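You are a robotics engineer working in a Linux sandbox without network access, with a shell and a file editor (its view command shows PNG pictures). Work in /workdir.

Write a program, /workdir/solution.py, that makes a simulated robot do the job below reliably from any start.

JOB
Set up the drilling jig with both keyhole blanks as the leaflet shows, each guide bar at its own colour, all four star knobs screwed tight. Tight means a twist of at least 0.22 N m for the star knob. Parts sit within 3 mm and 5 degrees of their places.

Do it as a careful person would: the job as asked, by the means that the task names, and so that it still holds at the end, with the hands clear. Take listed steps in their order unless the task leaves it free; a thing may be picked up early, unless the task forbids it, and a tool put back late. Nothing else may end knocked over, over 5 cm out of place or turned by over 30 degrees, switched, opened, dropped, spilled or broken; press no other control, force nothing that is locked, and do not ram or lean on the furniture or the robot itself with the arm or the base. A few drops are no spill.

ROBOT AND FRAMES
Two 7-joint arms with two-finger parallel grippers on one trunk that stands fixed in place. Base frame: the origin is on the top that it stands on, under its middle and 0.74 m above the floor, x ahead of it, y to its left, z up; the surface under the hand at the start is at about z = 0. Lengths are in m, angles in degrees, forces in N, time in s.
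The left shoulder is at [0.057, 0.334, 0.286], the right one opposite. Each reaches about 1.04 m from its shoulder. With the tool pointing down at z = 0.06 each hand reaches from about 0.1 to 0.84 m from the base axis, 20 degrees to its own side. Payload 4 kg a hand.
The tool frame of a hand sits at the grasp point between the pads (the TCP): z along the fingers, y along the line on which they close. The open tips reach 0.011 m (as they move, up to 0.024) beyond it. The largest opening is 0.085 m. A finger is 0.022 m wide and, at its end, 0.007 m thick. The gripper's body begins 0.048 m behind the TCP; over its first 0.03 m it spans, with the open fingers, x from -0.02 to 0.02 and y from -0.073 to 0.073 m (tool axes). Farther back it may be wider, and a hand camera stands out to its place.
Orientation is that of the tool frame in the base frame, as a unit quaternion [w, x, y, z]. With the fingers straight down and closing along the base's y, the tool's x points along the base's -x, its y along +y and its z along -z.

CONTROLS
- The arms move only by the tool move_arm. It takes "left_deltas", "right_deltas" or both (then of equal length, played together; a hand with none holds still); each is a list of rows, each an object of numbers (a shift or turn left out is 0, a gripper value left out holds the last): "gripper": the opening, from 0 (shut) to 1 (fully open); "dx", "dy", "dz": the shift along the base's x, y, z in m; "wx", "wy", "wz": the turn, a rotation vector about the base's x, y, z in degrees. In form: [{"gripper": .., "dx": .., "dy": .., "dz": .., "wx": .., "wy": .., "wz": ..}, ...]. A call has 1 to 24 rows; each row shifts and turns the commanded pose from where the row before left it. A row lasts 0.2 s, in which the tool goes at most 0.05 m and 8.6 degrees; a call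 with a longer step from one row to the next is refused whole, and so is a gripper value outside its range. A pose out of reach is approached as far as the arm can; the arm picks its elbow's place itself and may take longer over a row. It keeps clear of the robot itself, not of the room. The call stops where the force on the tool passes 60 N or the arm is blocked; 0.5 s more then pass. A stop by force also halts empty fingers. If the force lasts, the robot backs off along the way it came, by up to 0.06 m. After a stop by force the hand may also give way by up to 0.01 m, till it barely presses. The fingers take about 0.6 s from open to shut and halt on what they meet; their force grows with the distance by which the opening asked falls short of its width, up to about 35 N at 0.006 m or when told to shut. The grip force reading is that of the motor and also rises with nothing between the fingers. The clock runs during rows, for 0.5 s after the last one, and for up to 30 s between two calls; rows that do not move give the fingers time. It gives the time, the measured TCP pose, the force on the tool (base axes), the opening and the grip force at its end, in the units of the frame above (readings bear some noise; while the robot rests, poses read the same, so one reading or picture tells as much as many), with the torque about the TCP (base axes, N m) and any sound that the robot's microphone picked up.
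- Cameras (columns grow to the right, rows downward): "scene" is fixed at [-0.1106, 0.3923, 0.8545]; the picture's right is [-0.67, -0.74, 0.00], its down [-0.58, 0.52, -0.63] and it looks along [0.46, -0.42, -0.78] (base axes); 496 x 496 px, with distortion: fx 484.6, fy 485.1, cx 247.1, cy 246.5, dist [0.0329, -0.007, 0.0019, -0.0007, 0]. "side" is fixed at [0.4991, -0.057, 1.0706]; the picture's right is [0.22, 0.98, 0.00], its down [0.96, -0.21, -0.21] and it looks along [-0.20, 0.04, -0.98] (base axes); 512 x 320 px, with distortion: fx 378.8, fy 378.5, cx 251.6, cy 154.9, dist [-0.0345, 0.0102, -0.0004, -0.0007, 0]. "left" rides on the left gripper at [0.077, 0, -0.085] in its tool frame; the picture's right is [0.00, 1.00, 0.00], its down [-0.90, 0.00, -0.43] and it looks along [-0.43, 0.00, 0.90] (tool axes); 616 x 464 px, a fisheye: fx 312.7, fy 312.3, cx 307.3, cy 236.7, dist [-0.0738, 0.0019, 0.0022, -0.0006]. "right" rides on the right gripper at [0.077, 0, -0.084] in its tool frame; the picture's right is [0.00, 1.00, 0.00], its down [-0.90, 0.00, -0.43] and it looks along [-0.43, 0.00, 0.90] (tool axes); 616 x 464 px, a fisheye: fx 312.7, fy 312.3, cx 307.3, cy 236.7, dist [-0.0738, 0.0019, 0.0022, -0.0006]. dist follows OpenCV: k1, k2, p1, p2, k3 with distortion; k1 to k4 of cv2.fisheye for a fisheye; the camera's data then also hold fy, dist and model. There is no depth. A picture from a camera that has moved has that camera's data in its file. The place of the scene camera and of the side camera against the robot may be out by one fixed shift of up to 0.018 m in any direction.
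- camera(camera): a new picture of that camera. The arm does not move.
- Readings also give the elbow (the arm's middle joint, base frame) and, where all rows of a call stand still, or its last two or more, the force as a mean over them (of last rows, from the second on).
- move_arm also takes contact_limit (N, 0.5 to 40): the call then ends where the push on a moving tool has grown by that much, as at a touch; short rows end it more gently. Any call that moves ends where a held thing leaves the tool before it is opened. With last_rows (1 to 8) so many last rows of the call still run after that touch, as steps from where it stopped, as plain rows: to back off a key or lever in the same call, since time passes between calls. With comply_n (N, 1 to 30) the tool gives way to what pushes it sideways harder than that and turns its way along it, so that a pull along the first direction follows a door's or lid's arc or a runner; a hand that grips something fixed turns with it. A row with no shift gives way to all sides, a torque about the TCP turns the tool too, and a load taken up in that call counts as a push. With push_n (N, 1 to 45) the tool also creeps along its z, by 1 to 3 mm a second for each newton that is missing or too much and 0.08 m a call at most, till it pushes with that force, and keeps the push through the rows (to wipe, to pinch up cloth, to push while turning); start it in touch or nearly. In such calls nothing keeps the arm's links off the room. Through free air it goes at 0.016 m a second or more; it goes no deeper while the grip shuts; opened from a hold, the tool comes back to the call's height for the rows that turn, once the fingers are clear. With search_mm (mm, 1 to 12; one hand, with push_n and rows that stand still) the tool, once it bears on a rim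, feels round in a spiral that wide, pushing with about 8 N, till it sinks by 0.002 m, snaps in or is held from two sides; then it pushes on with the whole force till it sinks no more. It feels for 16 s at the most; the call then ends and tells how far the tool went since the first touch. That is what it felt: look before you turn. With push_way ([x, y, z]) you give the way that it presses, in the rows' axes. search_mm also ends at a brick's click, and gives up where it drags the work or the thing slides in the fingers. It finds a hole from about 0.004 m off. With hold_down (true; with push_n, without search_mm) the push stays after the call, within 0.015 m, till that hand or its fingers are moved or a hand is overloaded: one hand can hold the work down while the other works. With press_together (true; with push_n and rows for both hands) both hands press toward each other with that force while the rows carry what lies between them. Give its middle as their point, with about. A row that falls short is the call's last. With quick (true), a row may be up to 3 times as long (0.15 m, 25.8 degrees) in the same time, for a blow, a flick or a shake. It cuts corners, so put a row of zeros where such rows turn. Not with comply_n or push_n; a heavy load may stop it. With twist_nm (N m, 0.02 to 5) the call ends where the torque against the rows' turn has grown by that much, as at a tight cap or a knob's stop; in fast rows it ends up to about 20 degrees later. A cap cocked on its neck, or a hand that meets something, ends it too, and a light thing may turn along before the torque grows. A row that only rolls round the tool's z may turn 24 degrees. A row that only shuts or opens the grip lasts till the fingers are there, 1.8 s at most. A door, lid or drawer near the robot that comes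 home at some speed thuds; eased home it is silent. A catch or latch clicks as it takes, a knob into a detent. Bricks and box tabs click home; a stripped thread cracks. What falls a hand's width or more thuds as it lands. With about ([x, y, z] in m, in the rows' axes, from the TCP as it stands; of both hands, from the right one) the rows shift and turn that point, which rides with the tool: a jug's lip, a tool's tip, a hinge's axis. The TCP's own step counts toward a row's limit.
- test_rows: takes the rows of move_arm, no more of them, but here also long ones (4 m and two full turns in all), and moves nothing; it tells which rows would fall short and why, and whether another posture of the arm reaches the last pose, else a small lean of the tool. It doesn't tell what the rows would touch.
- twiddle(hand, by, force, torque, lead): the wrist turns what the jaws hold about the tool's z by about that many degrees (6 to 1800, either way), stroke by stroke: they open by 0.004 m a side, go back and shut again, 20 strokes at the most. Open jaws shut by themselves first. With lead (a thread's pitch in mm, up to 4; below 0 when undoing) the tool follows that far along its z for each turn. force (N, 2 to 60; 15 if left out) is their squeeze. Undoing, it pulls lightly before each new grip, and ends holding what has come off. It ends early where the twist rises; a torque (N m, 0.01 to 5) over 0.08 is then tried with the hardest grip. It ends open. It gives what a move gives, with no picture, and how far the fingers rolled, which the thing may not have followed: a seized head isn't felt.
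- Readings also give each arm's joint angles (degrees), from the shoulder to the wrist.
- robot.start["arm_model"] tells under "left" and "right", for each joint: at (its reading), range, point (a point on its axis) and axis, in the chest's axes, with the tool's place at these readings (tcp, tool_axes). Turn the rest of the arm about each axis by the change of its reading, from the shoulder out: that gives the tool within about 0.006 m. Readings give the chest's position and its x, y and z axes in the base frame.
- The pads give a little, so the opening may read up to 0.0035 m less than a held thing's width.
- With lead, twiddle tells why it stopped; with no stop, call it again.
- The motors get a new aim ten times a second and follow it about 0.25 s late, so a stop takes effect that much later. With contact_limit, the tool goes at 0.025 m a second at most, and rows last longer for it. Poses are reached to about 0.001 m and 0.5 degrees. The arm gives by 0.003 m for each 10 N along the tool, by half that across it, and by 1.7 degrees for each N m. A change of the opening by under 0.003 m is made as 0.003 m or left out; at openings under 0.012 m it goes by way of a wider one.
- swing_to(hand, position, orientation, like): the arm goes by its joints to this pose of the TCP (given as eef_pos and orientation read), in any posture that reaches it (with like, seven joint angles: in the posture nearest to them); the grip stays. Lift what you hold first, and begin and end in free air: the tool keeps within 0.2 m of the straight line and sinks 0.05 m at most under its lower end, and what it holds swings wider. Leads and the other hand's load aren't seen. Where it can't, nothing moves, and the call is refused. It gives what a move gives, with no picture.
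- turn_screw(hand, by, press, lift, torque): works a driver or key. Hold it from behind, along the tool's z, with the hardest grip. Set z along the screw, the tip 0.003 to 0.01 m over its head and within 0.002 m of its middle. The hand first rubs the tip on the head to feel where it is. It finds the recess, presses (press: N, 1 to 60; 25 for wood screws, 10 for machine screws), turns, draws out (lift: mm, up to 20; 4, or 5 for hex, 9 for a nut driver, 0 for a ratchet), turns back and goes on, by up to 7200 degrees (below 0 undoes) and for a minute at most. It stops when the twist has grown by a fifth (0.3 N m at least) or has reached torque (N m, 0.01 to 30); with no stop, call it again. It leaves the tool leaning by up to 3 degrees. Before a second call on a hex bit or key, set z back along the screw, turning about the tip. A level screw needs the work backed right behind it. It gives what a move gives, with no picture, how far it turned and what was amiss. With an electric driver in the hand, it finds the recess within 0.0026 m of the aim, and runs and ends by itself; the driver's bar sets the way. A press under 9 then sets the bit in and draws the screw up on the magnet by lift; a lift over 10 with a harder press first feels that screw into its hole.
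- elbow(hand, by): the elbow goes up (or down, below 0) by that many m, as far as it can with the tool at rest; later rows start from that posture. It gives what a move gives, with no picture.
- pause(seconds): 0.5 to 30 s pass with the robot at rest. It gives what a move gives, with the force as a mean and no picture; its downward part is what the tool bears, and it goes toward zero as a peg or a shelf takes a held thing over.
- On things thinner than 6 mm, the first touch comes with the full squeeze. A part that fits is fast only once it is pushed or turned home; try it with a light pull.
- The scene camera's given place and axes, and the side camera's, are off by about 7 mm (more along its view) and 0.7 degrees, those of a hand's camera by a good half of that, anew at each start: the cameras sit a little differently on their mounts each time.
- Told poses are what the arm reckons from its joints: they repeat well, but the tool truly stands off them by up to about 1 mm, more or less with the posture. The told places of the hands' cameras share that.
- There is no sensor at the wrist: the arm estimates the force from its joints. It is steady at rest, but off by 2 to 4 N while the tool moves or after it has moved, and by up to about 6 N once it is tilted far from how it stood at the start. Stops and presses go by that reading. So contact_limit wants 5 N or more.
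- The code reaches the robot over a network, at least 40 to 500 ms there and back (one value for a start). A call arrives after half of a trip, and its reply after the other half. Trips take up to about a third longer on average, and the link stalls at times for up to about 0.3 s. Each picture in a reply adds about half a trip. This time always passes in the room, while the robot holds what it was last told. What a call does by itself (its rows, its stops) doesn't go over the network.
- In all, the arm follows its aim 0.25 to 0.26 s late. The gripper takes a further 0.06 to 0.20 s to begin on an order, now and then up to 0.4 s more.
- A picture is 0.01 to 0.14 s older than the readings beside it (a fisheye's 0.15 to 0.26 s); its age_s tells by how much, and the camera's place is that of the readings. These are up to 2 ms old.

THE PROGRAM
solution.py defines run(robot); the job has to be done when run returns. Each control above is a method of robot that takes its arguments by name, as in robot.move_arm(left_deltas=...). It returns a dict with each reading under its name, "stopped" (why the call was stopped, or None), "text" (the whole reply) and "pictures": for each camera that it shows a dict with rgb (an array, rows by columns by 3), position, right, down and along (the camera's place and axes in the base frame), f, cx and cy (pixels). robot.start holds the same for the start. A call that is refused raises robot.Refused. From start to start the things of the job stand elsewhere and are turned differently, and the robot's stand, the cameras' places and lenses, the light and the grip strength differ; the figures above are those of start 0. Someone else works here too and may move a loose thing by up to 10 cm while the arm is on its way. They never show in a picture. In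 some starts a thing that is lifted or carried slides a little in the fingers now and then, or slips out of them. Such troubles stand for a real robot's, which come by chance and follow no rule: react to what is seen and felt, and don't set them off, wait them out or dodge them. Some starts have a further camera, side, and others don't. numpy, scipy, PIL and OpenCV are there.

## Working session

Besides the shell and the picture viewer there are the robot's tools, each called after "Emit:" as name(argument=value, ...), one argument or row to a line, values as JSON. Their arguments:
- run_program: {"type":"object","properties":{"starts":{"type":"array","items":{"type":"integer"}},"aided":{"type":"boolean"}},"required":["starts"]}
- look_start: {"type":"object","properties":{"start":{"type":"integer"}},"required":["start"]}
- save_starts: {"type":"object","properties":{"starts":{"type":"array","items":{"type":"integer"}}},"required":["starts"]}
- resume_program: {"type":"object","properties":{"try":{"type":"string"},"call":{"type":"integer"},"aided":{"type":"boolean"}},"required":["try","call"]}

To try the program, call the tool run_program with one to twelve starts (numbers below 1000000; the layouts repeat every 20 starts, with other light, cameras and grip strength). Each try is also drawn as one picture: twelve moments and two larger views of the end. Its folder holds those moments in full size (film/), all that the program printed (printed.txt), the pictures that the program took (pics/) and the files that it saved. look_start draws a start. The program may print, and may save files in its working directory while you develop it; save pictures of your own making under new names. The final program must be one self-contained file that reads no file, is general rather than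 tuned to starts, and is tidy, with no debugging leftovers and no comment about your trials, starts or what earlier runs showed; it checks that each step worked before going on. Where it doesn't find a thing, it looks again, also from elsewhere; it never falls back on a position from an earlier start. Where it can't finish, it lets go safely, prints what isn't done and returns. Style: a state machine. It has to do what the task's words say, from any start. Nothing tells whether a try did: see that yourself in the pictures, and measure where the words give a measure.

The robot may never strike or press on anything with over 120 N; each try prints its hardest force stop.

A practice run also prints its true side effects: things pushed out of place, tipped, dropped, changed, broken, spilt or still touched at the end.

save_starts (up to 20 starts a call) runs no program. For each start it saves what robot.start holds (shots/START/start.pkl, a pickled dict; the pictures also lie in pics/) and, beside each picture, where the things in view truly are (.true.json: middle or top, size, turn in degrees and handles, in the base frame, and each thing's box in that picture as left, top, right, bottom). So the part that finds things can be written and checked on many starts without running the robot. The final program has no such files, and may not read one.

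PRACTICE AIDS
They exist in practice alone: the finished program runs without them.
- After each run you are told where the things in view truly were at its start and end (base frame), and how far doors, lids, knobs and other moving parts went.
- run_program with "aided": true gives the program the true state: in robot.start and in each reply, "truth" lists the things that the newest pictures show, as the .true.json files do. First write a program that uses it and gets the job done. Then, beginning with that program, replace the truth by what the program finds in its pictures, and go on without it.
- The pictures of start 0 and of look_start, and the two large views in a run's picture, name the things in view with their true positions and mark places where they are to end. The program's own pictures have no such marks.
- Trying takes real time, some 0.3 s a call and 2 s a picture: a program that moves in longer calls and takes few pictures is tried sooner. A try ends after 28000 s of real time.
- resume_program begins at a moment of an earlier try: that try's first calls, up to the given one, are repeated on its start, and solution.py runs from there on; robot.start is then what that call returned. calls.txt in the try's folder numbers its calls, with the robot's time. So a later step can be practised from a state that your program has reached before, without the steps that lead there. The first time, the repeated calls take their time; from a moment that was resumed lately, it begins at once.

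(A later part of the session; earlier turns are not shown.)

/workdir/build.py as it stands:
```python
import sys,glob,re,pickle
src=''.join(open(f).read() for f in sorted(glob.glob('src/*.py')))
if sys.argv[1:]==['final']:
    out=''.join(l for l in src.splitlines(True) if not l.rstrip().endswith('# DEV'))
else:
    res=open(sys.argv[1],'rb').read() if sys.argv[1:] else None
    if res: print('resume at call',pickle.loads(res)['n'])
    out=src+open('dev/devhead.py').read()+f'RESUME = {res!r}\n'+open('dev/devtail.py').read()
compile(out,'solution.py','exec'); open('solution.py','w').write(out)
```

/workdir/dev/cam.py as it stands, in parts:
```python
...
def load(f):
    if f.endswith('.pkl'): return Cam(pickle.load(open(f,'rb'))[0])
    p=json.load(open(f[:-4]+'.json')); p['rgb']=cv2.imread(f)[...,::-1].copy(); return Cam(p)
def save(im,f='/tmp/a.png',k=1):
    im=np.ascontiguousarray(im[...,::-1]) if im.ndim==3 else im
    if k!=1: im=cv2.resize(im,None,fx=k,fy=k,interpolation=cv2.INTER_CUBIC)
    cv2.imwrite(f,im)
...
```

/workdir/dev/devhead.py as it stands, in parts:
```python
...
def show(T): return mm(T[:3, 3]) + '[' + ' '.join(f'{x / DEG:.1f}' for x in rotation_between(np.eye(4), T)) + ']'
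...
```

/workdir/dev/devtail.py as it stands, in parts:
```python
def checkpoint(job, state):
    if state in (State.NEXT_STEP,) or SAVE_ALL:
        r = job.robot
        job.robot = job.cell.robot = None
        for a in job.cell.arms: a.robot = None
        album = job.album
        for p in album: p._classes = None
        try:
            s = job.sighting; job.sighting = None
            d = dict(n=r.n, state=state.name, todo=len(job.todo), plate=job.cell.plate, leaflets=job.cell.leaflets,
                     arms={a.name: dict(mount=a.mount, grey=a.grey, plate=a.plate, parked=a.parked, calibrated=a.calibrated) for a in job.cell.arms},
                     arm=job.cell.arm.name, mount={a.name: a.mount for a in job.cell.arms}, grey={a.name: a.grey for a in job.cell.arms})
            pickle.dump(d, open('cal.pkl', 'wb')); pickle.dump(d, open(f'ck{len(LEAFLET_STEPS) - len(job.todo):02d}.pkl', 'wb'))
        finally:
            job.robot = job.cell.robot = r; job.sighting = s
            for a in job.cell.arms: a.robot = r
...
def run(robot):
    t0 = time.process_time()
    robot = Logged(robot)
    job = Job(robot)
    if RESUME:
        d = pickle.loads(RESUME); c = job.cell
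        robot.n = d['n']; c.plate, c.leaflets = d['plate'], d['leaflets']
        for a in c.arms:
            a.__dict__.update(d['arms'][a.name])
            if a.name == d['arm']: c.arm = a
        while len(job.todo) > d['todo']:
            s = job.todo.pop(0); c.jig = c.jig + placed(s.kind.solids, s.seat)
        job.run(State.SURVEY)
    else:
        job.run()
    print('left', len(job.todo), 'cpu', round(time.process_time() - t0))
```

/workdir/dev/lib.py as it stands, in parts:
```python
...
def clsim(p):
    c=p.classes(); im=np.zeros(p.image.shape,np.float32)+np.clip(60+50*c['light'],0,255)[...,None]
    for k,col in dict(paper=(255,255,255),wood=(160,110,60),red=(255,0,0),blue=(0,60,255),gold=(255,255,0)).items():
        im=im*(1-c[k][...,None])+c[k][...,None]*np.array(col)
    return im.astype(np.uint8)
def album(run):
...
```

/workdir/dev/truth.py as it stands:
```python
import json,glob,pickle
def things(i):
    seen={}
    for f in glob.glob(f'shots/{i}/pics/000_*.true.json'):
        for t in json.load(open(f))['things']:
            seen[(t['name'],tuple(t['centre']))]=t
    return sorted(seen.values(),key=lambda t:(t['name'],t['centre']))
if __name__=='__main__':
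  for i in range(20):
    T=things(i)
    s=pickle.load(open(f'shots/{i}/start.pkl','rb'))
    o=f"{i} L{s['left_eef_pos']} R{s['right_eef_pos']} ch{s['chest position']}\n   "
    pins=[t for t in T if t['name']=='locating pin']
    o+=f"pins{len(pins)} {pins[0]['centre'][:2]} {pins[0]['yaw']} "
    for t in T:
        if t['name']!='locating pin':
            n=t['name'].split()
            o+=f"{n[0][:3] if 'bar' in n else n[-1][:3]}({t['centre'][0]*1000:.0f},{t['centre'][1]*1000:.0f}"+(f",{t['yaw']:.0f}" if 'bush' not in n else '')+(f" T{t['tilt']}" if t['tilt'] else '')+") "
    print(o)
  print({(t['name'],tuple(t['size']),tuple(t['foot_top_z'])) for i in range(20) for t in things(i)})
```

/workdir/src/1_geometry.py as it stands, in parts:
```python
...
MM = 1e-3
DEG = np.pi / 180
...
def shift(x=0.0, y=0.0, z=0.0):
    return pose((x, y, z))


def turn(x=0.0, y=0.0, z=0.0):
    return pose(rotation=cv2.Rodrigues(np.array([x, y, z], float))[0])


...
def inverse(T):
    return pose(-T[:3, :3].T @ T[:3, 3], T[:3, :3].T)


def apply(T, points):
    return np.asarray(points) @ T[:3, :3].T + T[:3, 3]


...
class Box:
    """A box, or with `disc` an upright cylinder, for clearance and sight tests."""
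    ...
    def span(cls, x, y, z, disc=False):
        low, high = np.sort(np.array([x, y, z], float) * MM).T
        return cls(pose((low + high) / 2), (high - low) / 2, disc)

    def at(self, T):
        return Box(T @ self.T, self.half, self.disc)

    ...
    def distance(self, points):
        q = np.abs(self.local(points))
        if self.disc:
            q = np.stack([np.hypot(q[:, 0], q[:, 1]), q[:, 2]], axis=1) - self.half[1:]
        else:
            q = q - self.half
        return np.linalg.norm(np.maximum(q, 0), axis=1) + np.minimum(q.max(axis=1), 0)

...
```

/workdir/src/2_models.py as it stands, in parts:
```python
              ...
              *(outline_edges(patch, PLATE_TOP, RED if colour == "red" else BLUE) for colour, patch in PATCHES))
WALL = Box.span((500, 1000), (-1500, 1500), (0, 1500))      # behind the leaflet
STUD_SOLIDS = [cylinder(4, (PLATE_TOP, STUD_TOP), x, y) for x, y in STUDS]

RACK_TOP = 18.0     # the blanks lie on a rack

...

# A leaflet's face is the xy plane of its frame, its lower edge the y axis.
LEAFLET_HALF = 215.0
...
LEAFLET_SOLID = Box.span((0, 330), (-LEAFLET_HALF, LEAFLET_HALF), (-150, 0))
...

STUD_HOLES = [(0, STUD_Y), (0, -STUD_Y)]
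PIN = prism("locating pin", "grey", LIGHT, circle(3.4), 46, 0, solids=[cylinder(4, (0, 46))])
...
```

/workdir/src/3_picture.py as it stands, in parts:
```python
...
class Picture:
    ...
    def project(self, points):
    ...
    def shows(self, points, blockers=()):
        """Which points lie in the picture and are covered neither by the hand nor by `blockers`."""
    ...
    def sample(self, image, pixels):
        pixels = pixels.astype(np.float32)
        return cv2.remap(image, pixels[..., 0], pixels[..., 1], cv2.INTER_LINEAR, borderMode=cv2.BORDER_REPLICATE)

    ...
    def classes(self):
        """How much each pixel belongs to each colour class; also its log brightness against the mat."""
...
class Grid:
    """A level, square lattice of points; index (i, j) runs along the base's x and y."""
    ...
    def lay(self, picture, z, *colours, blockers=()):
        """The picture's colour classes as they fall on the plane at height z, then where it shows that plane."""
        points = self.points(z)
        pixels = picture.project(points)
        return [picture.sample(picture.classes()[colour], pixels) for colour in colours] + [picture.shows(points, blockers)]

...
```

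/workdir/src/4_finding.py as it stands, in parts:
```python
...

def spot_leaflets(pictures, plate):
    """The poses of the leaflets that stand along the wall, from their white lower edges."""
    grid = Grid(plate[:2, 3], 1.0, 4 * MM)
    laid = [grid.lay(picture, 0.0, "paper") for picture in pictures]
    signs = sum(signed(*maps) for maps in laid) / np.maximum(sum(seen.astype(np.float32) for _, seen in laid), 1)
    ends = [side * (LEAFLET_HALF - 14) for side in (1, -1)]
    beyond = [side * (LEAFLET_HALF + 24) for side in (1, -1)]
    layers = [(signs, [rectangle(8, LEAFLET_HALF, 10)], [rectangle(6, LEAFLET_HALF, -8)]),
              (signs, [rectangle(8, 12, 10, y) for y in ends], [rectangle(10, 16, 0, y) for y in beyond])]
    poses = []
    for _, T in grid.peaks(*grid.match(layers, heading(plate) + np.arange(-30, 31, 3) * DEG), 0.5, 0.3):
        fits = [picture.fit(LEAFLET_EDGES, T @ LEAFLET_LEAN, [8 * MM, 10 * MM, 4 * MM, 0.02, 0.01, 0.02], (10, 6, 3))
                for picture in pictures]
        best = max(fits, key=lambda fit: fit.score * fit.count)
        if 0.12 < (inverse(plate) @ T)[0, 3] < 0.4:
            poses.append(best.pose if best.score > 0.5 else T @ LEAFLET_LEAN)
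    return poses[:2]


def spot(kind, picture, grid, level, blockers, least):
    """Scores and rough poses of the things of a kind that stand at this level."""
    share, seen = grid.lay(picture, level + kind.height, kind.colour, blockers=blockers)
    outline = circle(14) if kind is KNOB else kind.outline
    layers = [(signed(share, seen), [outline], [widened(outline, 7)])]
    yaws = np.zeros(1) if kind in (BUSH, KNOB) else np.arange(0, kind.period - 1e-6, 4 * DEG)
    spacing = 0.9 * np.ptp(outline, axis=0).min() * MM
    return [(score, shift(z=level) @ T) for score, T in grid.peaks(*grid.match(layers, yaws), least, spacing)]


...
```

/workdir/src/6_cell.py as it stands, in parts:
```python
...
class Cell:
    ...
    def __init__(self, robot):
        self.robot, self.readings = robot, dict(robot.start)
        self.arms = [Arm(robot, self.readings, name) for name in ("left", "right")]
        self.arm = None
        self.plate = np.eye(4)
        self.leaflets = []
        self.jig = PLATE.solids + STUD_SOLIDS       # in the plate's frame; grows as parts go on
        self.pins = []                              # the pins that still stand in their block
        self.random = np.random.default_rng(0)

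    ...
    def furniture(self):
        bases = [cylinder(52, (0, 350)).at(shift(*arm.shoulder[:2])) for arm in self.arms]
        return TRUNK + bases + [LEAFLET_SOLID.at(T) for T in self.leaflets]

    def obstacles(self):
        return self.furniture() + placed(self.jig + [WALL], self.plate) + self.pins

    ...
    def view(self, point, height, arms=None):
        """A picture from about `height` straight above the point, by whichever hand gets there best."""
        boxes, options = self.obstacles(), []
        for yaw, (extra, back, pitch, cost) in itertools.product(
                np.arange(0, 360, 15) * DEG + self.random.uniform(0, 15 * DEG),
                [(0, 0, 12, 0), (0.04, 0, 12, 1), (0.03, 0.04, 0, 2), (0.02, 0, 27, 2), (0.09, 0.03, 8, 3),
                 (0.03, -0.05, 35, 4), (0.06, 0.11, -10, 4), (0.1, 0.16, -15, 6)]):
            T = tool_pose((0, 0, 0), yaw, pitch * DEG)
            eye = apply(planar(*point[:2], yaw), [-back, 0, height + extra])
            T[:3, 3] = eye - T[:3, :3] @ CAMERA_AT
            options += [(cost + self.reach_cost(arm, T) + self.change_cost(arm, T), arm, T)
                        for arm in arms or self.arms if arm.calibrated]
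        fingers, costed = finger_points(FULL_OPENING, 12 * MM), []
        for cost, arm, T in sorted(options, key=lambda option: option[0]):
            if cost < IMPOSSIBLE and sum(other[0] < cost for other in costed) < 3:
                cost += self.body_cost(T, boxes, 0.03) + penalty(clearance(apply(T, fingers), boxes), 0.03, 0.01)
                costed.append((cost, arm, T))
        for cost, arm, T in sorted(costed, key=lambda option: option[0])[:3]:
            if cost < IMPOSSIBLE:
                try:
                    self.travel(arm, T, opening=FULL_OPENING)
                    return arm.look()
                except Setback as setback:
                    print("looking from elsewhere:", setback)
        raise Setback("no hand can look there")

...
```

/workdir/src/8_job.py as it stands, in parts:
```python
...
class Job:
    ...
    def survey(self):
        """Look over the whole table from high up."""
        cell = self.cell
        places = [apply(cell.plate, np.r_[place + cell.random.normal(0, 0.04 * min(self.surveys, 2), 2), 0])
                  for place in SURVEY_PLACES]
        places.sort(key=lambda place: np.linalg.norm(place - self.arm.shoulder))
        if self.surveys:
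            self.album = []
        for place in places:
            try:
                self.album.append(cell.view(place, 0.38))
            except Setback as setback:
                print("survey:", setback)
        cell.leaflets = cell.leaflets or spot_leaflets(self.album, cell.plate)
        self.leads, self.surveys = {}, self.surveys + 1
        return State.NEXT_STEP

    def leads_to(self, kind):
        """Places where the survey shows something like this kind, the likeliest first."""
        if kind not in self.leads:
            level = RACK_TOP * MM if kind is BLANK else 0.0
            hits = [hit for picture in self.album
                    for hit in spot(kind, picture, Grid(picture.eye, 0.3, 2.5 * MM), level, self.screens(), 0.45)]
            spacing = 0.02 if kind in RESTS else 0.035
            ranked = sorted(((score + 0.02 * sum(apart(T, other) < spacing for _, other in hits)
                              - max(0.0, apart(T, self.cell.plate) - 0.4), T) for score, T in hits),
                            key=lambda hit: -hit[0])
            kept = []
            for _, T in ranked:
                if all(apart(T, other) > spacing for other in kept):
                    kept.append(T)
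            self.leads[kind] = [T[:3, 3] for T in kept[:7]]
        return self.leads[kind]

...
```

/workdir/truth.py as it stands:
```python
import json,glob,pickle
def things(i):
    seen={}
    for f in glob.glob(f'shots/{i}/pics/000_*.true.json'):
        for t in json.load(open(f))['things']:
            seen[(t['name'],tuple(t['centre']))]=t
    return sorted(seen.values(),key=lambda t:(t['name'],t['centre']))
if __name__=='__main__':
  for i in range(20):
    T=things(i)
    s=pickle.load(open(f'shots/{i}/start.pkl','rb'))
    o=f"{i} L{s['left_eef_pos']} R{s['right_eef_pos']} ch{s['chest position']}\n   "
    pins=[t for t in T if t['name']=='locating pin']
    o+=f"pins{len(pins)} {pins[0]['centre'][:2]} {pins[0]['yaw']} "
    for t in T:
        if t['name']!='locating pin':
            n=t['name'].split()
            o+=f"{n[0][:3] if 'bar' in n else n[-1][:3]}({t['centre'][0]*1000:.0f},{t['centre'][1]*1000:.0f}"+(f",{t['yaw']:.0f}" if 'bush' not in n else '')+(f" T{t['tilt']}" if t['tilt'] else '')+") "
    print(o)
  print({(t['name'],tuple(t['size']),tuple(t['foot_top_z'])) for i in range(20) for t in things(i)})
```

```bash
cd /workdir && head -32 runs/010_start0/printed.txt; sed -n '1,400p' runs/010_start0/log.txt | awk '$1>=96 && $1<=121 || $1>=168' | cut -c1-330
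```

```text
left camera: [1.2 -3.1 -1.4] plate [314.6 -8.7 -0.0][0.1 -0.1 0.3] 0.23 3
right camera: [-0.8 -2.2 -3.2] plate [313.5 -10.5 -0.0][-0.0 -0.1 0.3] 0.22 3
== 0 locating pin call 74
   pin block [479.7 75.8 -0.3][-0.0 0.0 0.3] 0.66 edge 1.00 58
   pin block [483.9 -68.8 0.0][0.0 0.0 174.2] 0.60 edge 0.19 69
   plan left cost 0.0 grip [0.0 0.0 52.1][-0.0 -0.0 -90.0]
   again [0.5 0.4 0.0][-0.0 0.0 -0.1] 1.00 79
   gripped 7.9 off [-0.1 0.2 -0.1][-0.1 0.2 0.1] then [0.1 -0.2 0.2][0.0 0.0 0.0]
   plate [0.5 -1.2 -0.6][0.0 -0.1 0.1] at seat [0.4 -1.0 -0.5] 0.88 202; held [-0.0 0.0 0.0][0.0 -0.0 -0.0] [0.0 0.0 0.0] 0.00 6
   down [0.1 -0.0 0.2] [0.1 0.1 -0.7] F [-1.4  0.8  4.6] False
   check [0.9 -0.3 -0.0][0.0 0.0 -0.0] 0.75 12
== 1 locating pin call 97
   pin block [479.6 75.8 -0.3][0.0 0.0 0.3] 0.70 edge 1.00 59
   pin block [485.7 -67.2 -0.1][0.0 0.0 0.4] 0.60 edge 0.51 69
   star knob at [418.6 96.7] 0.35 top 0.14 side 0.60
   plan left cost 0.0 grip [0.0 0.0 52.1][-0.0 -0.0 -90.0]
   again [0.9 -0.3 -0.4][-0.0 0.0 -0.2] 0.98 52
   gripped 7.9 off [0.4 -0.2 -0.1][-0.2 -0.0 0.2] then [-0.0 -0.1 -0.0][0.0 0.0 0.0]
   plate [0.0 -1.0 -0.5][0.0 -0.1 0.1] at seat [0.0 -0.8 -0.5] 0.84 289; held [0.0 -0.0 0.0][-0.0 -0.0 0.0] [0.0 0.0 0.0] 0.00 6
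   down ][0.2 0.3 0.2] [0.2 -0.2 -0.5] F [0.3 0.3 4.8] False
   check [0.7 0.2 -0.0][-0.0 0.0 -0.0] 0.50 12
== 2 locating pin call 121
   pin block [479.8 75.9 -0.3][-0.0 -0.0 0.2] 0.69 edge 1.00 59
   pin block [485.9 -67.2 -0.1][0.0 0.0 0.2] 0.60 edge 0.52 69
   star knob at [417.9 103.0] 0.41 top 0.40 side 0.61
   plan left cost 0.0 grip [0.0 0.0 52.1][-0.0 -0.0 -105.0]
   again [0.4 -0.5 0.2][-0.0 -0.0 -0.0] 0.96 56
   gripped 7.9 off [-0.2 0.3 0.3][0.1 -0.1 -0.3] then [-0.0 0.2 -0.0][0.0 0.0 0.0]
   plate [-0.6 -0.8 -0.5][0.0 -0.1 0.1] at seat [-0.5 -0.7 -0.4] 0.97 254; held [-0.0 -0.0 -0.0][0.0 -0.0 -0.0] [0.0 0.0 0.0] 0.00 6
   down -0.1 0.1 -0.0] [0.2 -0.1 -0.3] F [-0.9 -0.5  1.9] True
   check [-0.1 -0.1 -0.0][-0.0 0.0 -0.0] 0.75 12
== 3 locating pin call 145
97 camera left
98 t=183.5 move_arm {'left_deltas': '1rows dx=0.0 dy=0.0 dz=11.1 wx=0.0 wy=0.0 wz=0.0 g=None'} -> [386.8 46.8 115.6] F [-1.3, -0.8, -0.4] M [0.19, -0.32, -0.09] open 0.0122 q [42.6, 30.2, 2.4, 105.3, -1.4, 44.6, -130.2] 
99 t=185.2 swing_to {'hand': 'left', 'position': [0.489, -0.017, 0.163], 'orientation': [0.078, 0.667, 0.738, -0.07], 'like': [33.789, 34.924, 0.0, 86.81, -11.878, 51.166, -122.654]} -> [489.4 -17.0 162.8] F [-2.6, 0.5, -0.9] M [-0.02, -0.49, 0.18] open 0.0122 q [33.2, 35.0, -0.9, 86.7, -11.1, 51.1, -123.3] 
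100 t=186.0 move_arm {'left_deltas': '1rows dx=-0.3 dy=0.3 dz=0.1 wx=-0.1 wy=0.1 wz=-0.0 g=1.0'} -> [488.7 -17.1 163.3] F [-0.7, -1.2, -0.5] M [0.29, -0.17, 0.11] open 0.0853 q [33.2, 34.8, -0.9, 86.9, -11.1, 51.0, -123.3] 
102 camera left
103 t=191.0 swing_to {'hand': 'left', 'position': [0.462, 0.076, 0.116], 'orientation': [-0.0, 0.705, 0.709, -0.0], 'like': [32.35, 34.552, 0.0, 96.659, 0.0, 48.791, -122.65]} -> [462.0 75.7 116.8] F [0.6, -1.6, -1.0] M [0.44, -0.02, -0.08] open 0.0853 q [33.1, 34.4, 1.6, 96.7, -1.2, 48.8, -121.4] 
104 t=192.4 move_arm {'left_deltas': '1rows dx=-0.4 dy=0.0 dz=-10.0 wx=0.1 wy=0.1 wz=-0.1 g=0.1764705882352941'} -> [461.1 75.4 105.7] F [0.1, -0.4, 0.3] M [0.2, -0.01, -0.12] open 0.0151 q [33.4, 35.5, 1.7, 97.2, -1.2, 47.5, -121.6] 
106 camera left
107 t=194.6 move_arm {'left_deltas': '1rows dx=1.3 dy=-0.1 dz=-14.0 wx=-0.2 wy=-0.1 wz=-0.3 g=None'} -> [462.6 75.5 91.5] F [1.8, -0.9, 0.8] M [0.4, 0.25, 0.08] open 0.0151 q [33.2, 36.9, 1.6, 97.9, -1.3, 45.2, -120.9] 
108 t=196.7 move_arm {'left_deltas': '7rows dx=-0.1 dy=-0.1 dz=-34.8 wx=-0.0 wy=0.1 wz=0.1 g=None', 'contact_limit': 7} -> [462.3 75.8 56.9] F [-0.8, -0.5, 1.3] M [0.27, -0.15, 0.07] open 0.0151 q [33.3, 40.3, 1.7, 99.5, -1.7, 40.1, -120.5] 
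109 t=197.9 move_arm {'left_deltas': '1rows dx=0.0 dy=0.0 dz=0.0 wx=0.0 wy=0.0 wz=0.0 g=0.0'} -> [462.2 75.8 56.9] F [-0.9, -0.5, 1.3] M [0.25, -0.16, 0.06] open 0.0079 q [33.3, 40.3, 1.7, 99.5, -1.7, 40.1, -120.5] 
110 t=199.4 move_arm {'left_deltas': '4rows dx=0.0 dy=0.0 dz=30.0 wx=0.0 wy=0.0 wz=0.0 g=None'} -> [462.3 75.6 87.0] F [-0.3, -1.2, -1.8] M [0.18, -0.11, -0.04] open 0.0079 q [33.5, 37.2, 2.1, 98.2, -1.8, 44.4, -120.5] 
111 t=200.6 move_arm {'left_deltas': '3rows dx=0.0 dy=0.0 dz=55.3 wx=0.0 wy=0.0 wz=0.0 g=None'} -> [462.1 75.5 142.5] F [-1.4, 0.2, -1.3] M [0.21, -0.5, -0.05] open 0.0079 q [34.0, 32.2, 2.7, 94.9, -1.7, 52.8, -120.5] 
112 t=202.1 swing_to {'hand': 'left', 'position': [0.386, -0.008, 0.142], 'orientation': [0.0, 0.792, 0.611, -0.0], 'like': [46.024, 31.647, 0.0, 96.098, -0.0, 52.255, -121.371]} -> [386.4 -8.0 142.4] F [1.5, 0.0, 0.9] M [0.15, 0.15, -0.09] open 0.0079 q [46.4, 31.6, 0.9, 96.1, -0.6, 52.2, -120.9] 
113 t=203.3 move_arm {'left_deltas': '3rows dx=-0.3 dy=0.2 dz=-57.2 wx=0.1 wy=0.1 wz=-0.3 g=None'} -> [385.7 -7.5 84.7] F [-0.2, -0.1, -0.4] M [0.22, 0.09, 0.05] open 0.0079 q [46.5, 36.8, 1.0, 99.8, -0.9, 43.3, -120.1] 
115 camera left
116 t=205.6 move_arm {'left_deltas': '1rows dx=0.4 dy=-1.2 dz=-10.5 wx=0.1 wy=0.1 wz=0.4 g=None'} -> [386.2 -8.8 74.3] F [-0.5, 1.6, 1.1] M [-0.11, -0.15, -0.01] open 0.0079 q [46.7, 38.2, 1.2, 99.4, -1.2, 42.7, -120.5] 
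117 t=207.6 move_arm {'left_deltas': '7rows dx=-0.1 dy=0.1 dz=-20.0 wx=-0.1 wy=-0.1 wz=-0.1 g=None', 'contact_limit': 8} -> [386.3 -8.9 56.7] F [0.3, 0.3, 4.8] M [0.0, 0.06, 0.04] open 0.0079 q [46.7, 40.1, 1.3, 100.1, -1.4, 40.2, -120.3] 
118 t=209.1 move_arm {'left_deltas': '1rows dx=0.0 dy=0.0 dz=0.0 wx=0.0 wy=0.0 wz=0.0 g=0.15294117647058825'} -> [386.2 -8.8 56.6] F [1.1, -0.2, 0.0] M [-0.01, 0.03, 0.03] open 0.0122 q [46.7, 40.1, 1.3, 100.1, -1.4, 40.2, -120.3] 
119 t=210.7 move_arm {'left_deltas': '5rows dx=0.0 dy=0.0 dz=50.0 wx=0.0 wy=0.0 wz=0.0 g=None'} -> [386.6 -8.9 104.9] F [-1.8, -0.4, -2.0] M [0.19, -0.32, -0.09] open 0.0122 q [47.0, 35.2, 1.7, 98.0, -1.5, 47.1, -120.2] 
121 camera left
169 camera left
170 t=275.1 move_arm {'left_deltas': '1rows dx=0.0 dy=0.0 dz=11.3 wx=0.0 wy=0.0 wz=0.0 g=None'} -> [244.1 35.2 115.6] F [1.9, 0.1, -3.1] M [0.05, 0.37, -0.05] open 0.0122 q [57.5, 22.0, 0.0, 120.9, -0.4, 37.1, -117.6] 
171 t=277.5 swing_to {'hand': 'left', 'position': [0.472, -0.017, 0.163], 'orientation': [0.071, 0.732, 0.674, -0.077], 'like': [34.11, 34.427, 0.0, 87.753, -13.18, 52.604, -111.843]} -> [472.1 -17.0 162.1] F [0.2, 0.6, -1.6] M [-0.09, -0.05, -0.12] open 0.0122 q [34.9, 34.6, 1.4, 87.5, -14.0, 53.1, -111.0] 
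172 t=278.8 move_arm {'left_deltas': '1rows dx=0.1 dy=0.2 dz=0.8 wx=-0.2 wy=-0.1 wz=0.1 g=1.0'} -> [472.3 -16.7 163.5] F [-0.2, 1.3, 0.0] M [-0.06, -0.2, -0.01] open 0.0853 q [34.3, 34.3, 1.1, 88.0, -14.5, 52.5, -110.4] 
174 camera left
175 t=283.4 swing_to {'hand': 'left', 'position': [0.247, 0.098, 0.163], 'orientation': [0.07, 0.735, 0.67, -0.077], 'like': [41.052, 6.882, 0.0, 132.354, -17.145, 34.887, -112.211]} -> [247.2 98.1 163.2] F [1.3, -0.7, -0.8] M [0.29, 0.12, -0.1] open 0.0853 q [39.3, 6.8, -1.8, 132.4, -16.6, 34.7, -112.7] 
176 t=284.2 move_arm {'left_deltas': '1rows dx=-0.1 dy=-0.1 dz=-0.3 wx=-0.0 wy=0.3 wz=-0.1 g=1.0'} -> [247.7 97.8 163.1] F [2.2, 1.4, -2.7] M [-0.16, 0.31, -0.11] open 0.0853 q [38.8, 7.2, -1.7, 131.9, -17.2, 35.5, -111.8] 
178 camera left
179 t=289.9 swing_to {'hand': 'left', 'position': [0.443, -0.17, 0.163], 'orientation': [0.06, 0.813, 0.573, -0.085], 'like': [47.323, 46.16, 0.0, 64.671, -11.822, 64.022, -112.934]} -> [443.6 -169.7 162.3] F [-0.8, -0.1, -1.0] M [0.08, -0.13, -0.02] open 0.0853 q [47.4, 46.3, 0.6, 64.5, -12.5, 64.3, -112.6] 
180 t=290.7 move_arm {'left_deltas': '1rows dx=-0.2 dy=-0.1 dz=0.6 wx=-0.0 wy=-0.2 wz=-0.2 g=1.0'} -> [443.2 -169.9 164.1] F [-0.3, 1.4, -1.3] M [-0.1, -0.09, -0.03] open 0.0853 q [47.6, 46.0, 0.7, 64.7, -12.3, 64.0, -112.5] 
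182 camera left
183 t=295.9 swing_to {'hand': 'left', 'position': [0.342, 0.092, 0.163], 'orientation': [0.078, 0.667, 0.738, -0.07], 'like': [32.228, 14.865, 0.0, 121.376, -15.66, 37.334, -116.112]} -> [342.4 92.5 162.9] F [2.6, -1.5, -0.5] M [0.45, 0.16, 0.04] open 0.0853 q [33.4, 14.8, 2.0, 121.5, -17.1, 37.4, -114.1] 
184 t=296.7 move_arm {'left_deltas': '1rows dx=-0.5 dy=-0.1 dz=-0.0 wx=0.3 wy=-0.0 wz=0.1 g=1.0'} -> [341.2 92.1 162.4] F [0.6, -0.3, 0.0] M [0.17, -0.05, 0.05] open 0.0853 q [34.4, 14.9, 2.4, 121.2, -16.0, 37.9, -115.6] 
186 camera left
187 t=300.8 swing_to {'hand': 'left', 'position': [0.483, -0.016, 0.163], 'orientation': [0.075, 0.691, 0.716, -0.073], 'like': [33.769, 34.697, 0.0, 87.242, -12.42, 51.636, -118.614]} -> [483.9 -16.2 162.9] F [-0.8, 0.9, -0.5] M [-0.08, -0.14, 0.02] open 0.0853 q [34.6, 34.7, 1.5, 87.2, -13.4, 51.8, -117.8] 
188 t=301.7 move_arm {'left_deltas': '1rows dx=-0.6 dy=0.4 dz=-0.0 wx=0.0 wy=0.1 wz=-0.1 g=1.0'} -> [482.8 -15.3 162.6] F [0.1, -0.7, -0.1] M [0.22, -0.07, -0.02] open 0.0853 q [34.5, 34.5, 1.4, 87.6, -13.5, 51.5, -117.7] 
190 camera left
191 t=306.7 swing_to {'hand': 'left', 'position': [0.31, 0.223, 0.163], 'orientation': [0.089, 0.528, 0.843, -0.056], 'like': [12.42, 3.412, 0.0, 136.466, -17.066, 33.809, -114.549]} -> [310.4 223.4 163.1] F [1.4, -0.6, -0.9] M [0.27, 0.13, -0.12] open 0.0853 q [17.0, 3.2, 5.4, 136.6, -17.9, 34.1, -113.2] 
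192 t=307.6 move_arm {'left_deltas': '1rows dx=0.1 dy=-0.3 dz=-0.2 wx=0.1 wy=0.0 wz=0.0 g=1.0'} -> [310.6 223.1 162.9] F [1.3, -0.7, -1.0] M [0.27, 0.12, -0.1] open 0.0853 q [17.1, 3.3, 5.4, 136.5, -17.8, 34.1, -113.3] 
194 camera left
195 t=310.7 swing_to {'hand': 'left', 'position': [0.379, 0.219, 0.163], 'orientation': [0.087, 0.55, 0.829, -0.058], 'like': [9.941, 11.802, 0.0, 125.823, -16.874, 37.007, -109.784]} -> [378.5 219.2 162.8] F [-0.1, 0.9, -1.7] M [-0.03, -0.05, 0.09] open 0.0853 q [10.4, 11.8, 0.9, 125.8, -17.1, 37.3, -109.4] 
196 t=311.5 move_arm {'left_deltas': '1rows dx=0.1 dy=0.1 dz=0.1 wx=-0.0 wy=-0.1 wz=-0.1 g=1.0'} -> [378.4 219.2 162.7] F [-0.1, 0.8, -1.8] M [-0.04, -0.04, 0.09] open 0.0853 q [10.5, 11.8, 0.9, 125.9, -17.1, 37.1, -109.4] 
198 camera left
199 t=316.5 swing_to {'hand': 'left', 'position': [0.332, 0.509, 0.227], 'orientation': [0.063, 0.218, 0.974, -0.016], 'like': [-39.75, 5.968, 0.45, 116.893, -8.55, 54.539, -109.7]} -> [332.2 509.4 227.2] F [1.5, -1.7, -0.3] M [0.33, -0.04, 0.02] open 0.0853 q [-36.0, 5.8, 4.6, 117.0, -9.0, 54.5, -108.9] 
200 t=319.5 swing_to {'hand': 'left', 'position': [0.06, 0.63, 0.3], 'orientation': [0.0, -0.174, 0.985, 0.0], 'like': [-90.0, 0.136, 0.0, 107.886, -0.0, 71.977, -110.0]} -> [59.6 630.0 300.3] F [0.0, -0.6, -1.3] M [0.26, -0.16, -0.09] open 0.0853 q [-71.0, -0.4, 19.5, 108.3, -0.1, 72.1, -109.5] 
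201 t=320.3 move_arm {'left_deltas': '1rows dx=0.5 dy=0.0 dz=-0.3 wx=0.1 wy=0.2 wz=-0.1 g=None'} -> [60.7 629.4 299.7] F [-0.8, 0.5, -2.1] M [0.03, -0.27, -0.03] open 0.0853 q [-70.6, -0.6, 19.1, 108.6, 0.5, 71.7, -110.4] 
202 t=322.9 swing_to {'hand': 'right', 'position': [0.371, -0.757, 0.275], 'orientation': [0.036, 0.022, 0.999, -0.007], 'like': [-53.193, 29.081, 4.35, 73.839, -5.266, 74.27, -124.28]} -> [371.4 -756.4 274.7] F [0.2, -0.4, 0.8] M [0.29, 0.16, 0.0] open 0.0853 q [-53.8, 29.0, 3.5, 73.9, -5.0, 74.1, -124.7] 
203 t=325.3 swing_to {'hand': 'right', 'position': [0.719, -0.575, 0.163], 'orientation': [0.1, -0.296, 0.949, 0.031], 'like': [-24.885, 58.062, 0.0, 39.779, -10.633, 76.24, -118.461]} -> [667.1 -658.8 188.2] F [-14.3, 4.0, 8.1] M [0.05, -0.04, -0.09] open 0.0821 q [-27.3, 51.9, -0.4, 47.6, 3.9, 71.5, -122.7] 
204 t=327.0 swing_to {'hand': 'right', 'position': [0.703, -0.557, 0.163], 'orientation': [0.095, -0.418, 0.903, 0.044], 'like': [-24.632, 56.658, 0.0, 42.782, -11.828, 77.526, -103.457]} -> [661.0 -651.1 191.0] F [-7.5, 4.2, 3.9] M [0.01, -0.25, 0.09] open 0.0824 q [-26.2, 51.5, 2.1, 47.7, 1.2, 73.1, -108.4] 
205 t=329.0 swing_to {'hand': 'right', 'position': [0.683, -0.544, 0.163], 'orientation': [0.088, -0.532, 0.84, 0.056], 'like': [-24.539, 55.239, 0.0, 45.802, -12.225, 79.035, -88.466]} -> [654.7 -611.0 194.4] F [-4.0, 3.7, 6.1] M [0.1, 0.05, -0.06] open 0.0839 q [-26.9, 47.3, 1.4, 55.7, -5.7, 69.5, -89.1] 
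```

View /workdir/runs/010_start0/film.png

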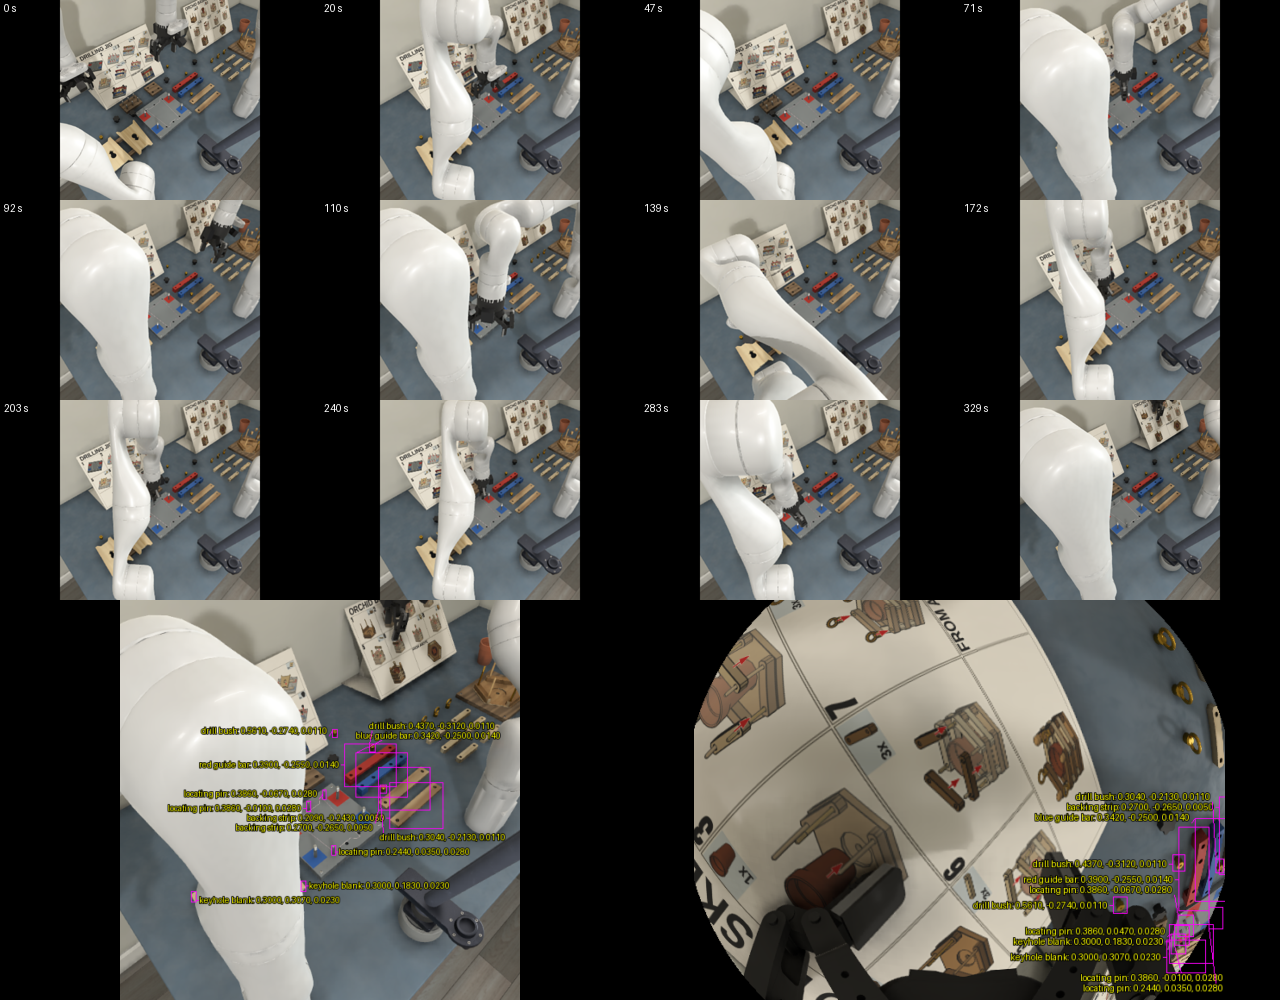

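```bash
cd /workdir && ls runs/010_start0/pics/*.png | tail -22 | xargs -n1 basename | tr '\n' ' '; cat > dev/t11.py <<'EOF'
import sys;sys.path.insert(0,'dev')
from lib import *
pl,al=album('010_start0')
d=pickle.load(open('runs/010_start0/cal.pkl','rb')); print([show(inverse(pl)@T) for T in d['leaflets']])
ims=[]
for k in (-7,-9,-10,-3):
    p=al[k]; print(p.file); ims+=[p.image.astype(np.uint8)]
ims+=[clsim(al[-7])]
g=Grid(pl[:2,3],0.9,3*MM); L=[g.lay(p,0,'mat','paper') for p in al[:14]]
n=np.maximum(sum(l[2].astype(float) for l in L),1)
ims.append((np.dstack([sum(l[1]*l[2] for l in L)/n,sum(l[2].astype(float) for l in L)>0,sum(l[0]*l[2] for l in L)/n])*[255,80,255]).astype(np.uint8)[::-1,::-1][60:520])
save(tile(ims,3))
EOF
python3 dev/t11.py
```

```text
103_left.png 113_left.png 120_left.png 125_left.png 130_left.png 140_left.png 146_left.png 152_left.png 156_left.png 166_left.png 173_left.png 178_left.png 183_left.png 192_left.png 199_left.png 204_left.png 209_left.png 213_left.png 217_left.png 222_left.png 226_left.png 230_left.png ['[224.1 -1.3 -7.0][0.4 -60.5 0.3]']
runs/010_start0/pics/204_left.png
runs/010_start0/pics/192_left.png
runs/010_start0/pics/183_left.png
runs/010_start0/pics/222_left.png
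```

View /tmp/a.png

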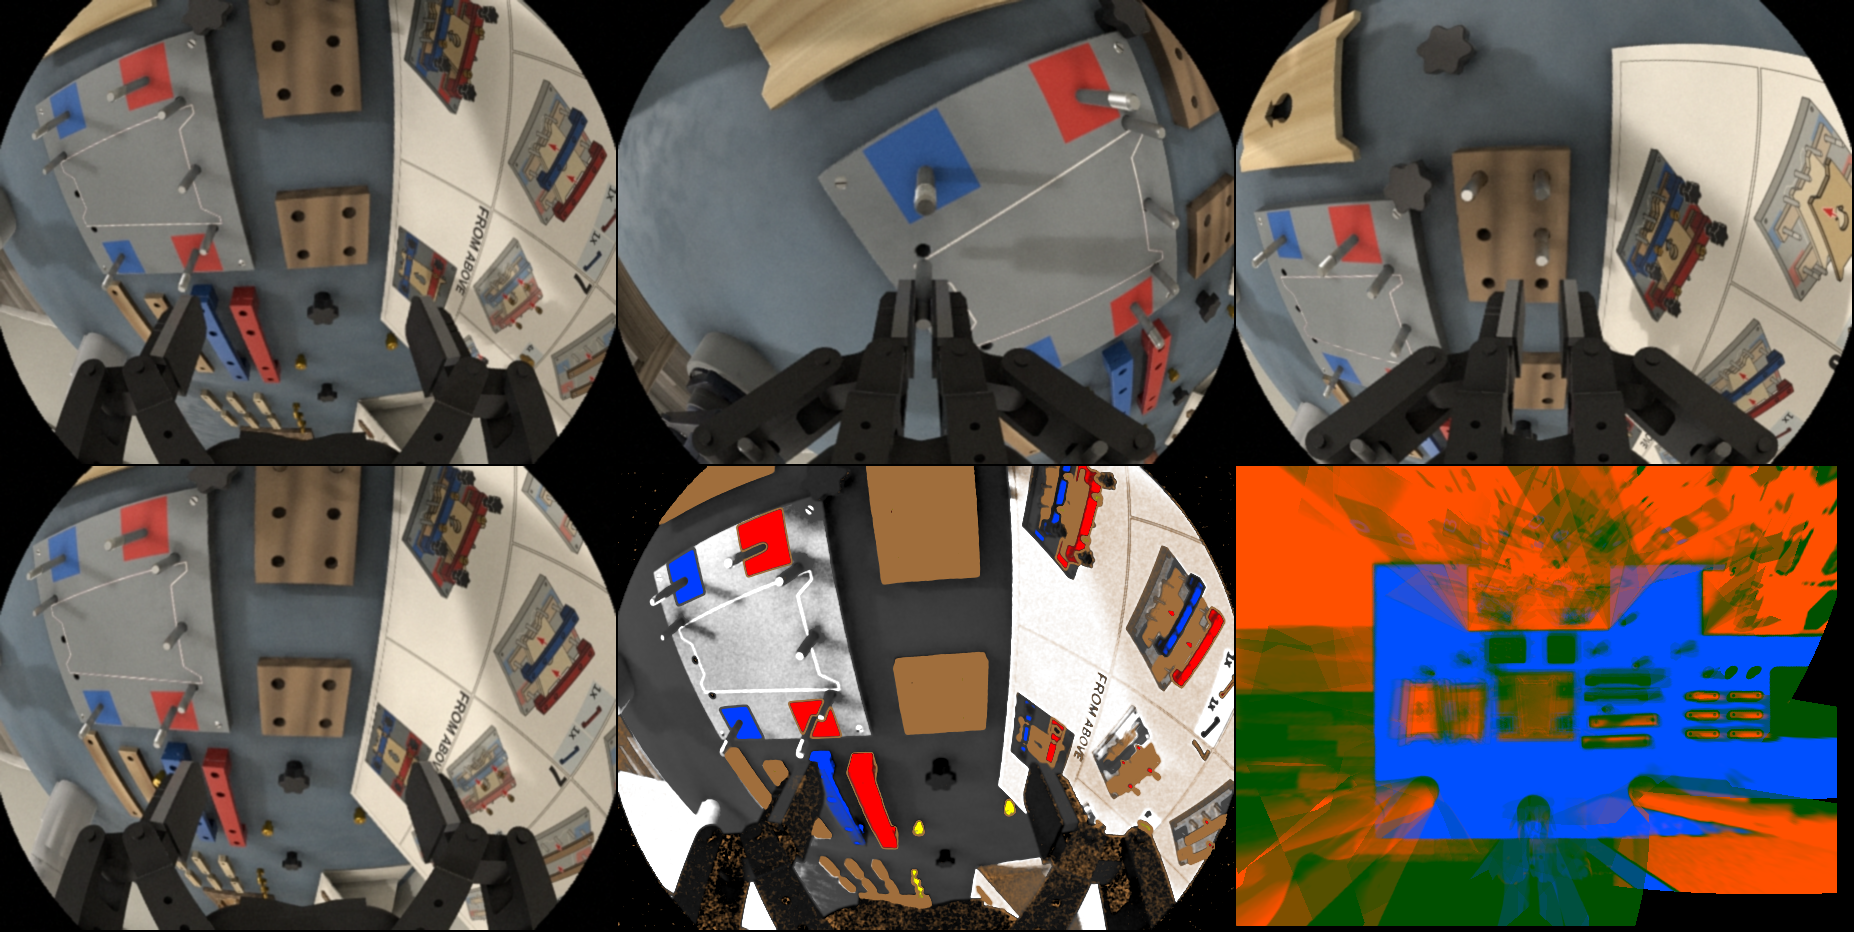

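```bash
cd /workdir && python3 - <<'EOF'
def sub(f,a,b,n=1):
    s=open(f).read(); assert a in s,(f,a); open(f,'w').write(s.replace(a,b,n))
s=open('src/2_models.py').read()
a=s.index("# A leaflet's face"); b=s.index('STUD_HOLES =')
s=s[:a]+s[b:]
s=s.replace('''WALL = Box.span((500, 1000), (-1500, 1500), (0, 1500))      # behind the leaflet
''','')
s=s.replace('''RACK_TOP =''','''# Round the work, in the plate's frame: the wall behind the leaflet, and the table's far ends, where anything may stand.
WALL = Box.span((450, 1000), (-1500, 1500), (0, 1500))
FAR_ENDS = [Box.span((-600, 450), (side * 660, side * 1500), (0, 150)) for side in (1, -1)]
WORK_AREA = Box.span((-420, 380), (-580, 580), (-100, 100))
LEAFLET_LEAN = turn(y=-61 * DEG)

RACK_TOP =''')
open('src/2_models.py','w').write(s)
s=open('src/4_finding.py').read()
a=s.index("def spot_leaflets"); b=s.index('def spot(')
s=s[:a]+'''def best_seen(pictures, points, colour):
    """For each point, the most of a colour that any picture shows there."""
    return np.max([picture.sample(picture.classes()[colour], picture.project(points)) * picture.shows(points)
                   for picture in pictures], axis=0)


def find_leaflets(pictures, plate):
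    """Boxes for what leans along the wall: each long stretch that no picture shows to be bare."""
    xs, ys = np.arange(180, 270, 2.0), np.arange(-1000, 1000, 3.0)
    points = apply(plate, np.stack(np.meshgrid(xs, ys, [0], indexing="ij"), axis=-1)[:, :, 0] * MM)
    bare, paper = best_seen(pictures, points, "mat") > 0.7, best_seen(pictures, points, "paper") > 0.5
    covered = ndimage.binary_closing(bare[-5:].mean(axis=0) < 0.7, np.ones(3))
    boxes = []
    for (stretch,) in ndimage.find_objects(ndimage.label(covered)[0]):
        if np.ptp(ys[stretch]) > 100:
            foot = xs[np.argmax((paper & ~bare)[:, stretch].mean(axis=1) > 0.5)]
            box = Box.span((0, 335), (ys[stretch][0] - 3, ys[stretch][-1] + 3), (-150, 0))
            boxes.append(box.at(plate @ shift(foot * MM - 2 * MM) @ LEAFLET_LEAN))
    return boxes


'''+s[b:]
open('src/4_finding.py','w').write(s)
sub('src/6_cell.py','[LEAFLET_SOLID.at(T) for T in self.leaflets]','self.leaflets')
sub('src/6_cell.py','self.jig + [WALL]','self.jig + [WALL] + FAR_ENDS')
sub('src/6_cell.py','''[(0, 0, 12, 0), (0.04, 0, 12, 1), (0.03, 0.04, 0, 2), (0.02, 0, 27, 2), (0.09, 0.03, 8, 3),
                 (0.03, -0.05, 35, 4), (0.06, 0.11, -10, 4), (0.1, 0.16, -15, 6)]''','''[(0, 0, -12, 0), (0.04, 0, -12, 1), (0.02, 0.025, 0, 1.5), (0.05, -0.02, -25, 3), (0.09, 0.02, -8, 3),
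                 (0.04, 0.08, 12, 5), (0.06, 0.13, 25, 8)]''')
sub('src/8_job.py','cell.leaflets or spot_leaflets(','cell.leaflets or find_leaflets(')
sub('src/8_job.py','''            spacing = 0.02 if''','''            hits = [hit for hit in hits if WORK_AREA.at(self.cell.plate).distance(hit[1][None, :3, 3])[0] < 0]
            spacing = 0.02 if''')
sub('dev/devtail.py',"leaflets=job.cell.leaflets,","leaflets=[(b.T, b.half) for b in job.cell.leaflets],")
sub('dev/devtail.py',"d['plate'], d['leaflets']","d['plate'], [Box(*b) for b in d['leaflets']]")
EOF
cat > dev/t12.py <<'EOF'
import sys;sys.path.insert(0,'dev')
from lib import *
for r in sys.argv[1:]:
    pl,al=album(r)
    o=r
    for b in find_leaflets(al[:14],pl):
        q=apply(inverse(pl)@b.T,[[-b.half[0],s*b.half[1],b.half[2]] for s in (-1,1)]); o+=f'  foot {q[0,0]*1e3:.0f} y {q[0,1]*1e3:.0f}..{q[1,1]*1e3:.0f}'
    print(o)
EOF
python3 dev/t12.py 008_start0 009_start1 009_start3 009_start5 009_start6 010_start0; python3 build.py
```

```text
008_start0  foot 214 y -1000..-496  foot 226 y -55..74  foot 178 y 488..998
009_start1  foot 226 y -1000..-490  foot 238 y 83..194  foot 178 y 482..998
009_start3  foot 178 y -1000..-496  foot 238 y -25..92  foot 236 y 122..236  foot 178 y 488..998
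009_start5  foot 178 y -1000..-496  foot 230 y -73..74  foot 228 y 98..224  foot 178 y 488..998
009_start6  foot 216 y -1000..-394  foot 232 y -91..62  foot 230 y 68..185  foot 178 y 260..998
010_start0  foot 212 y -1000..-496  foot 226 y -55..74  foot 178 y 488..998
```

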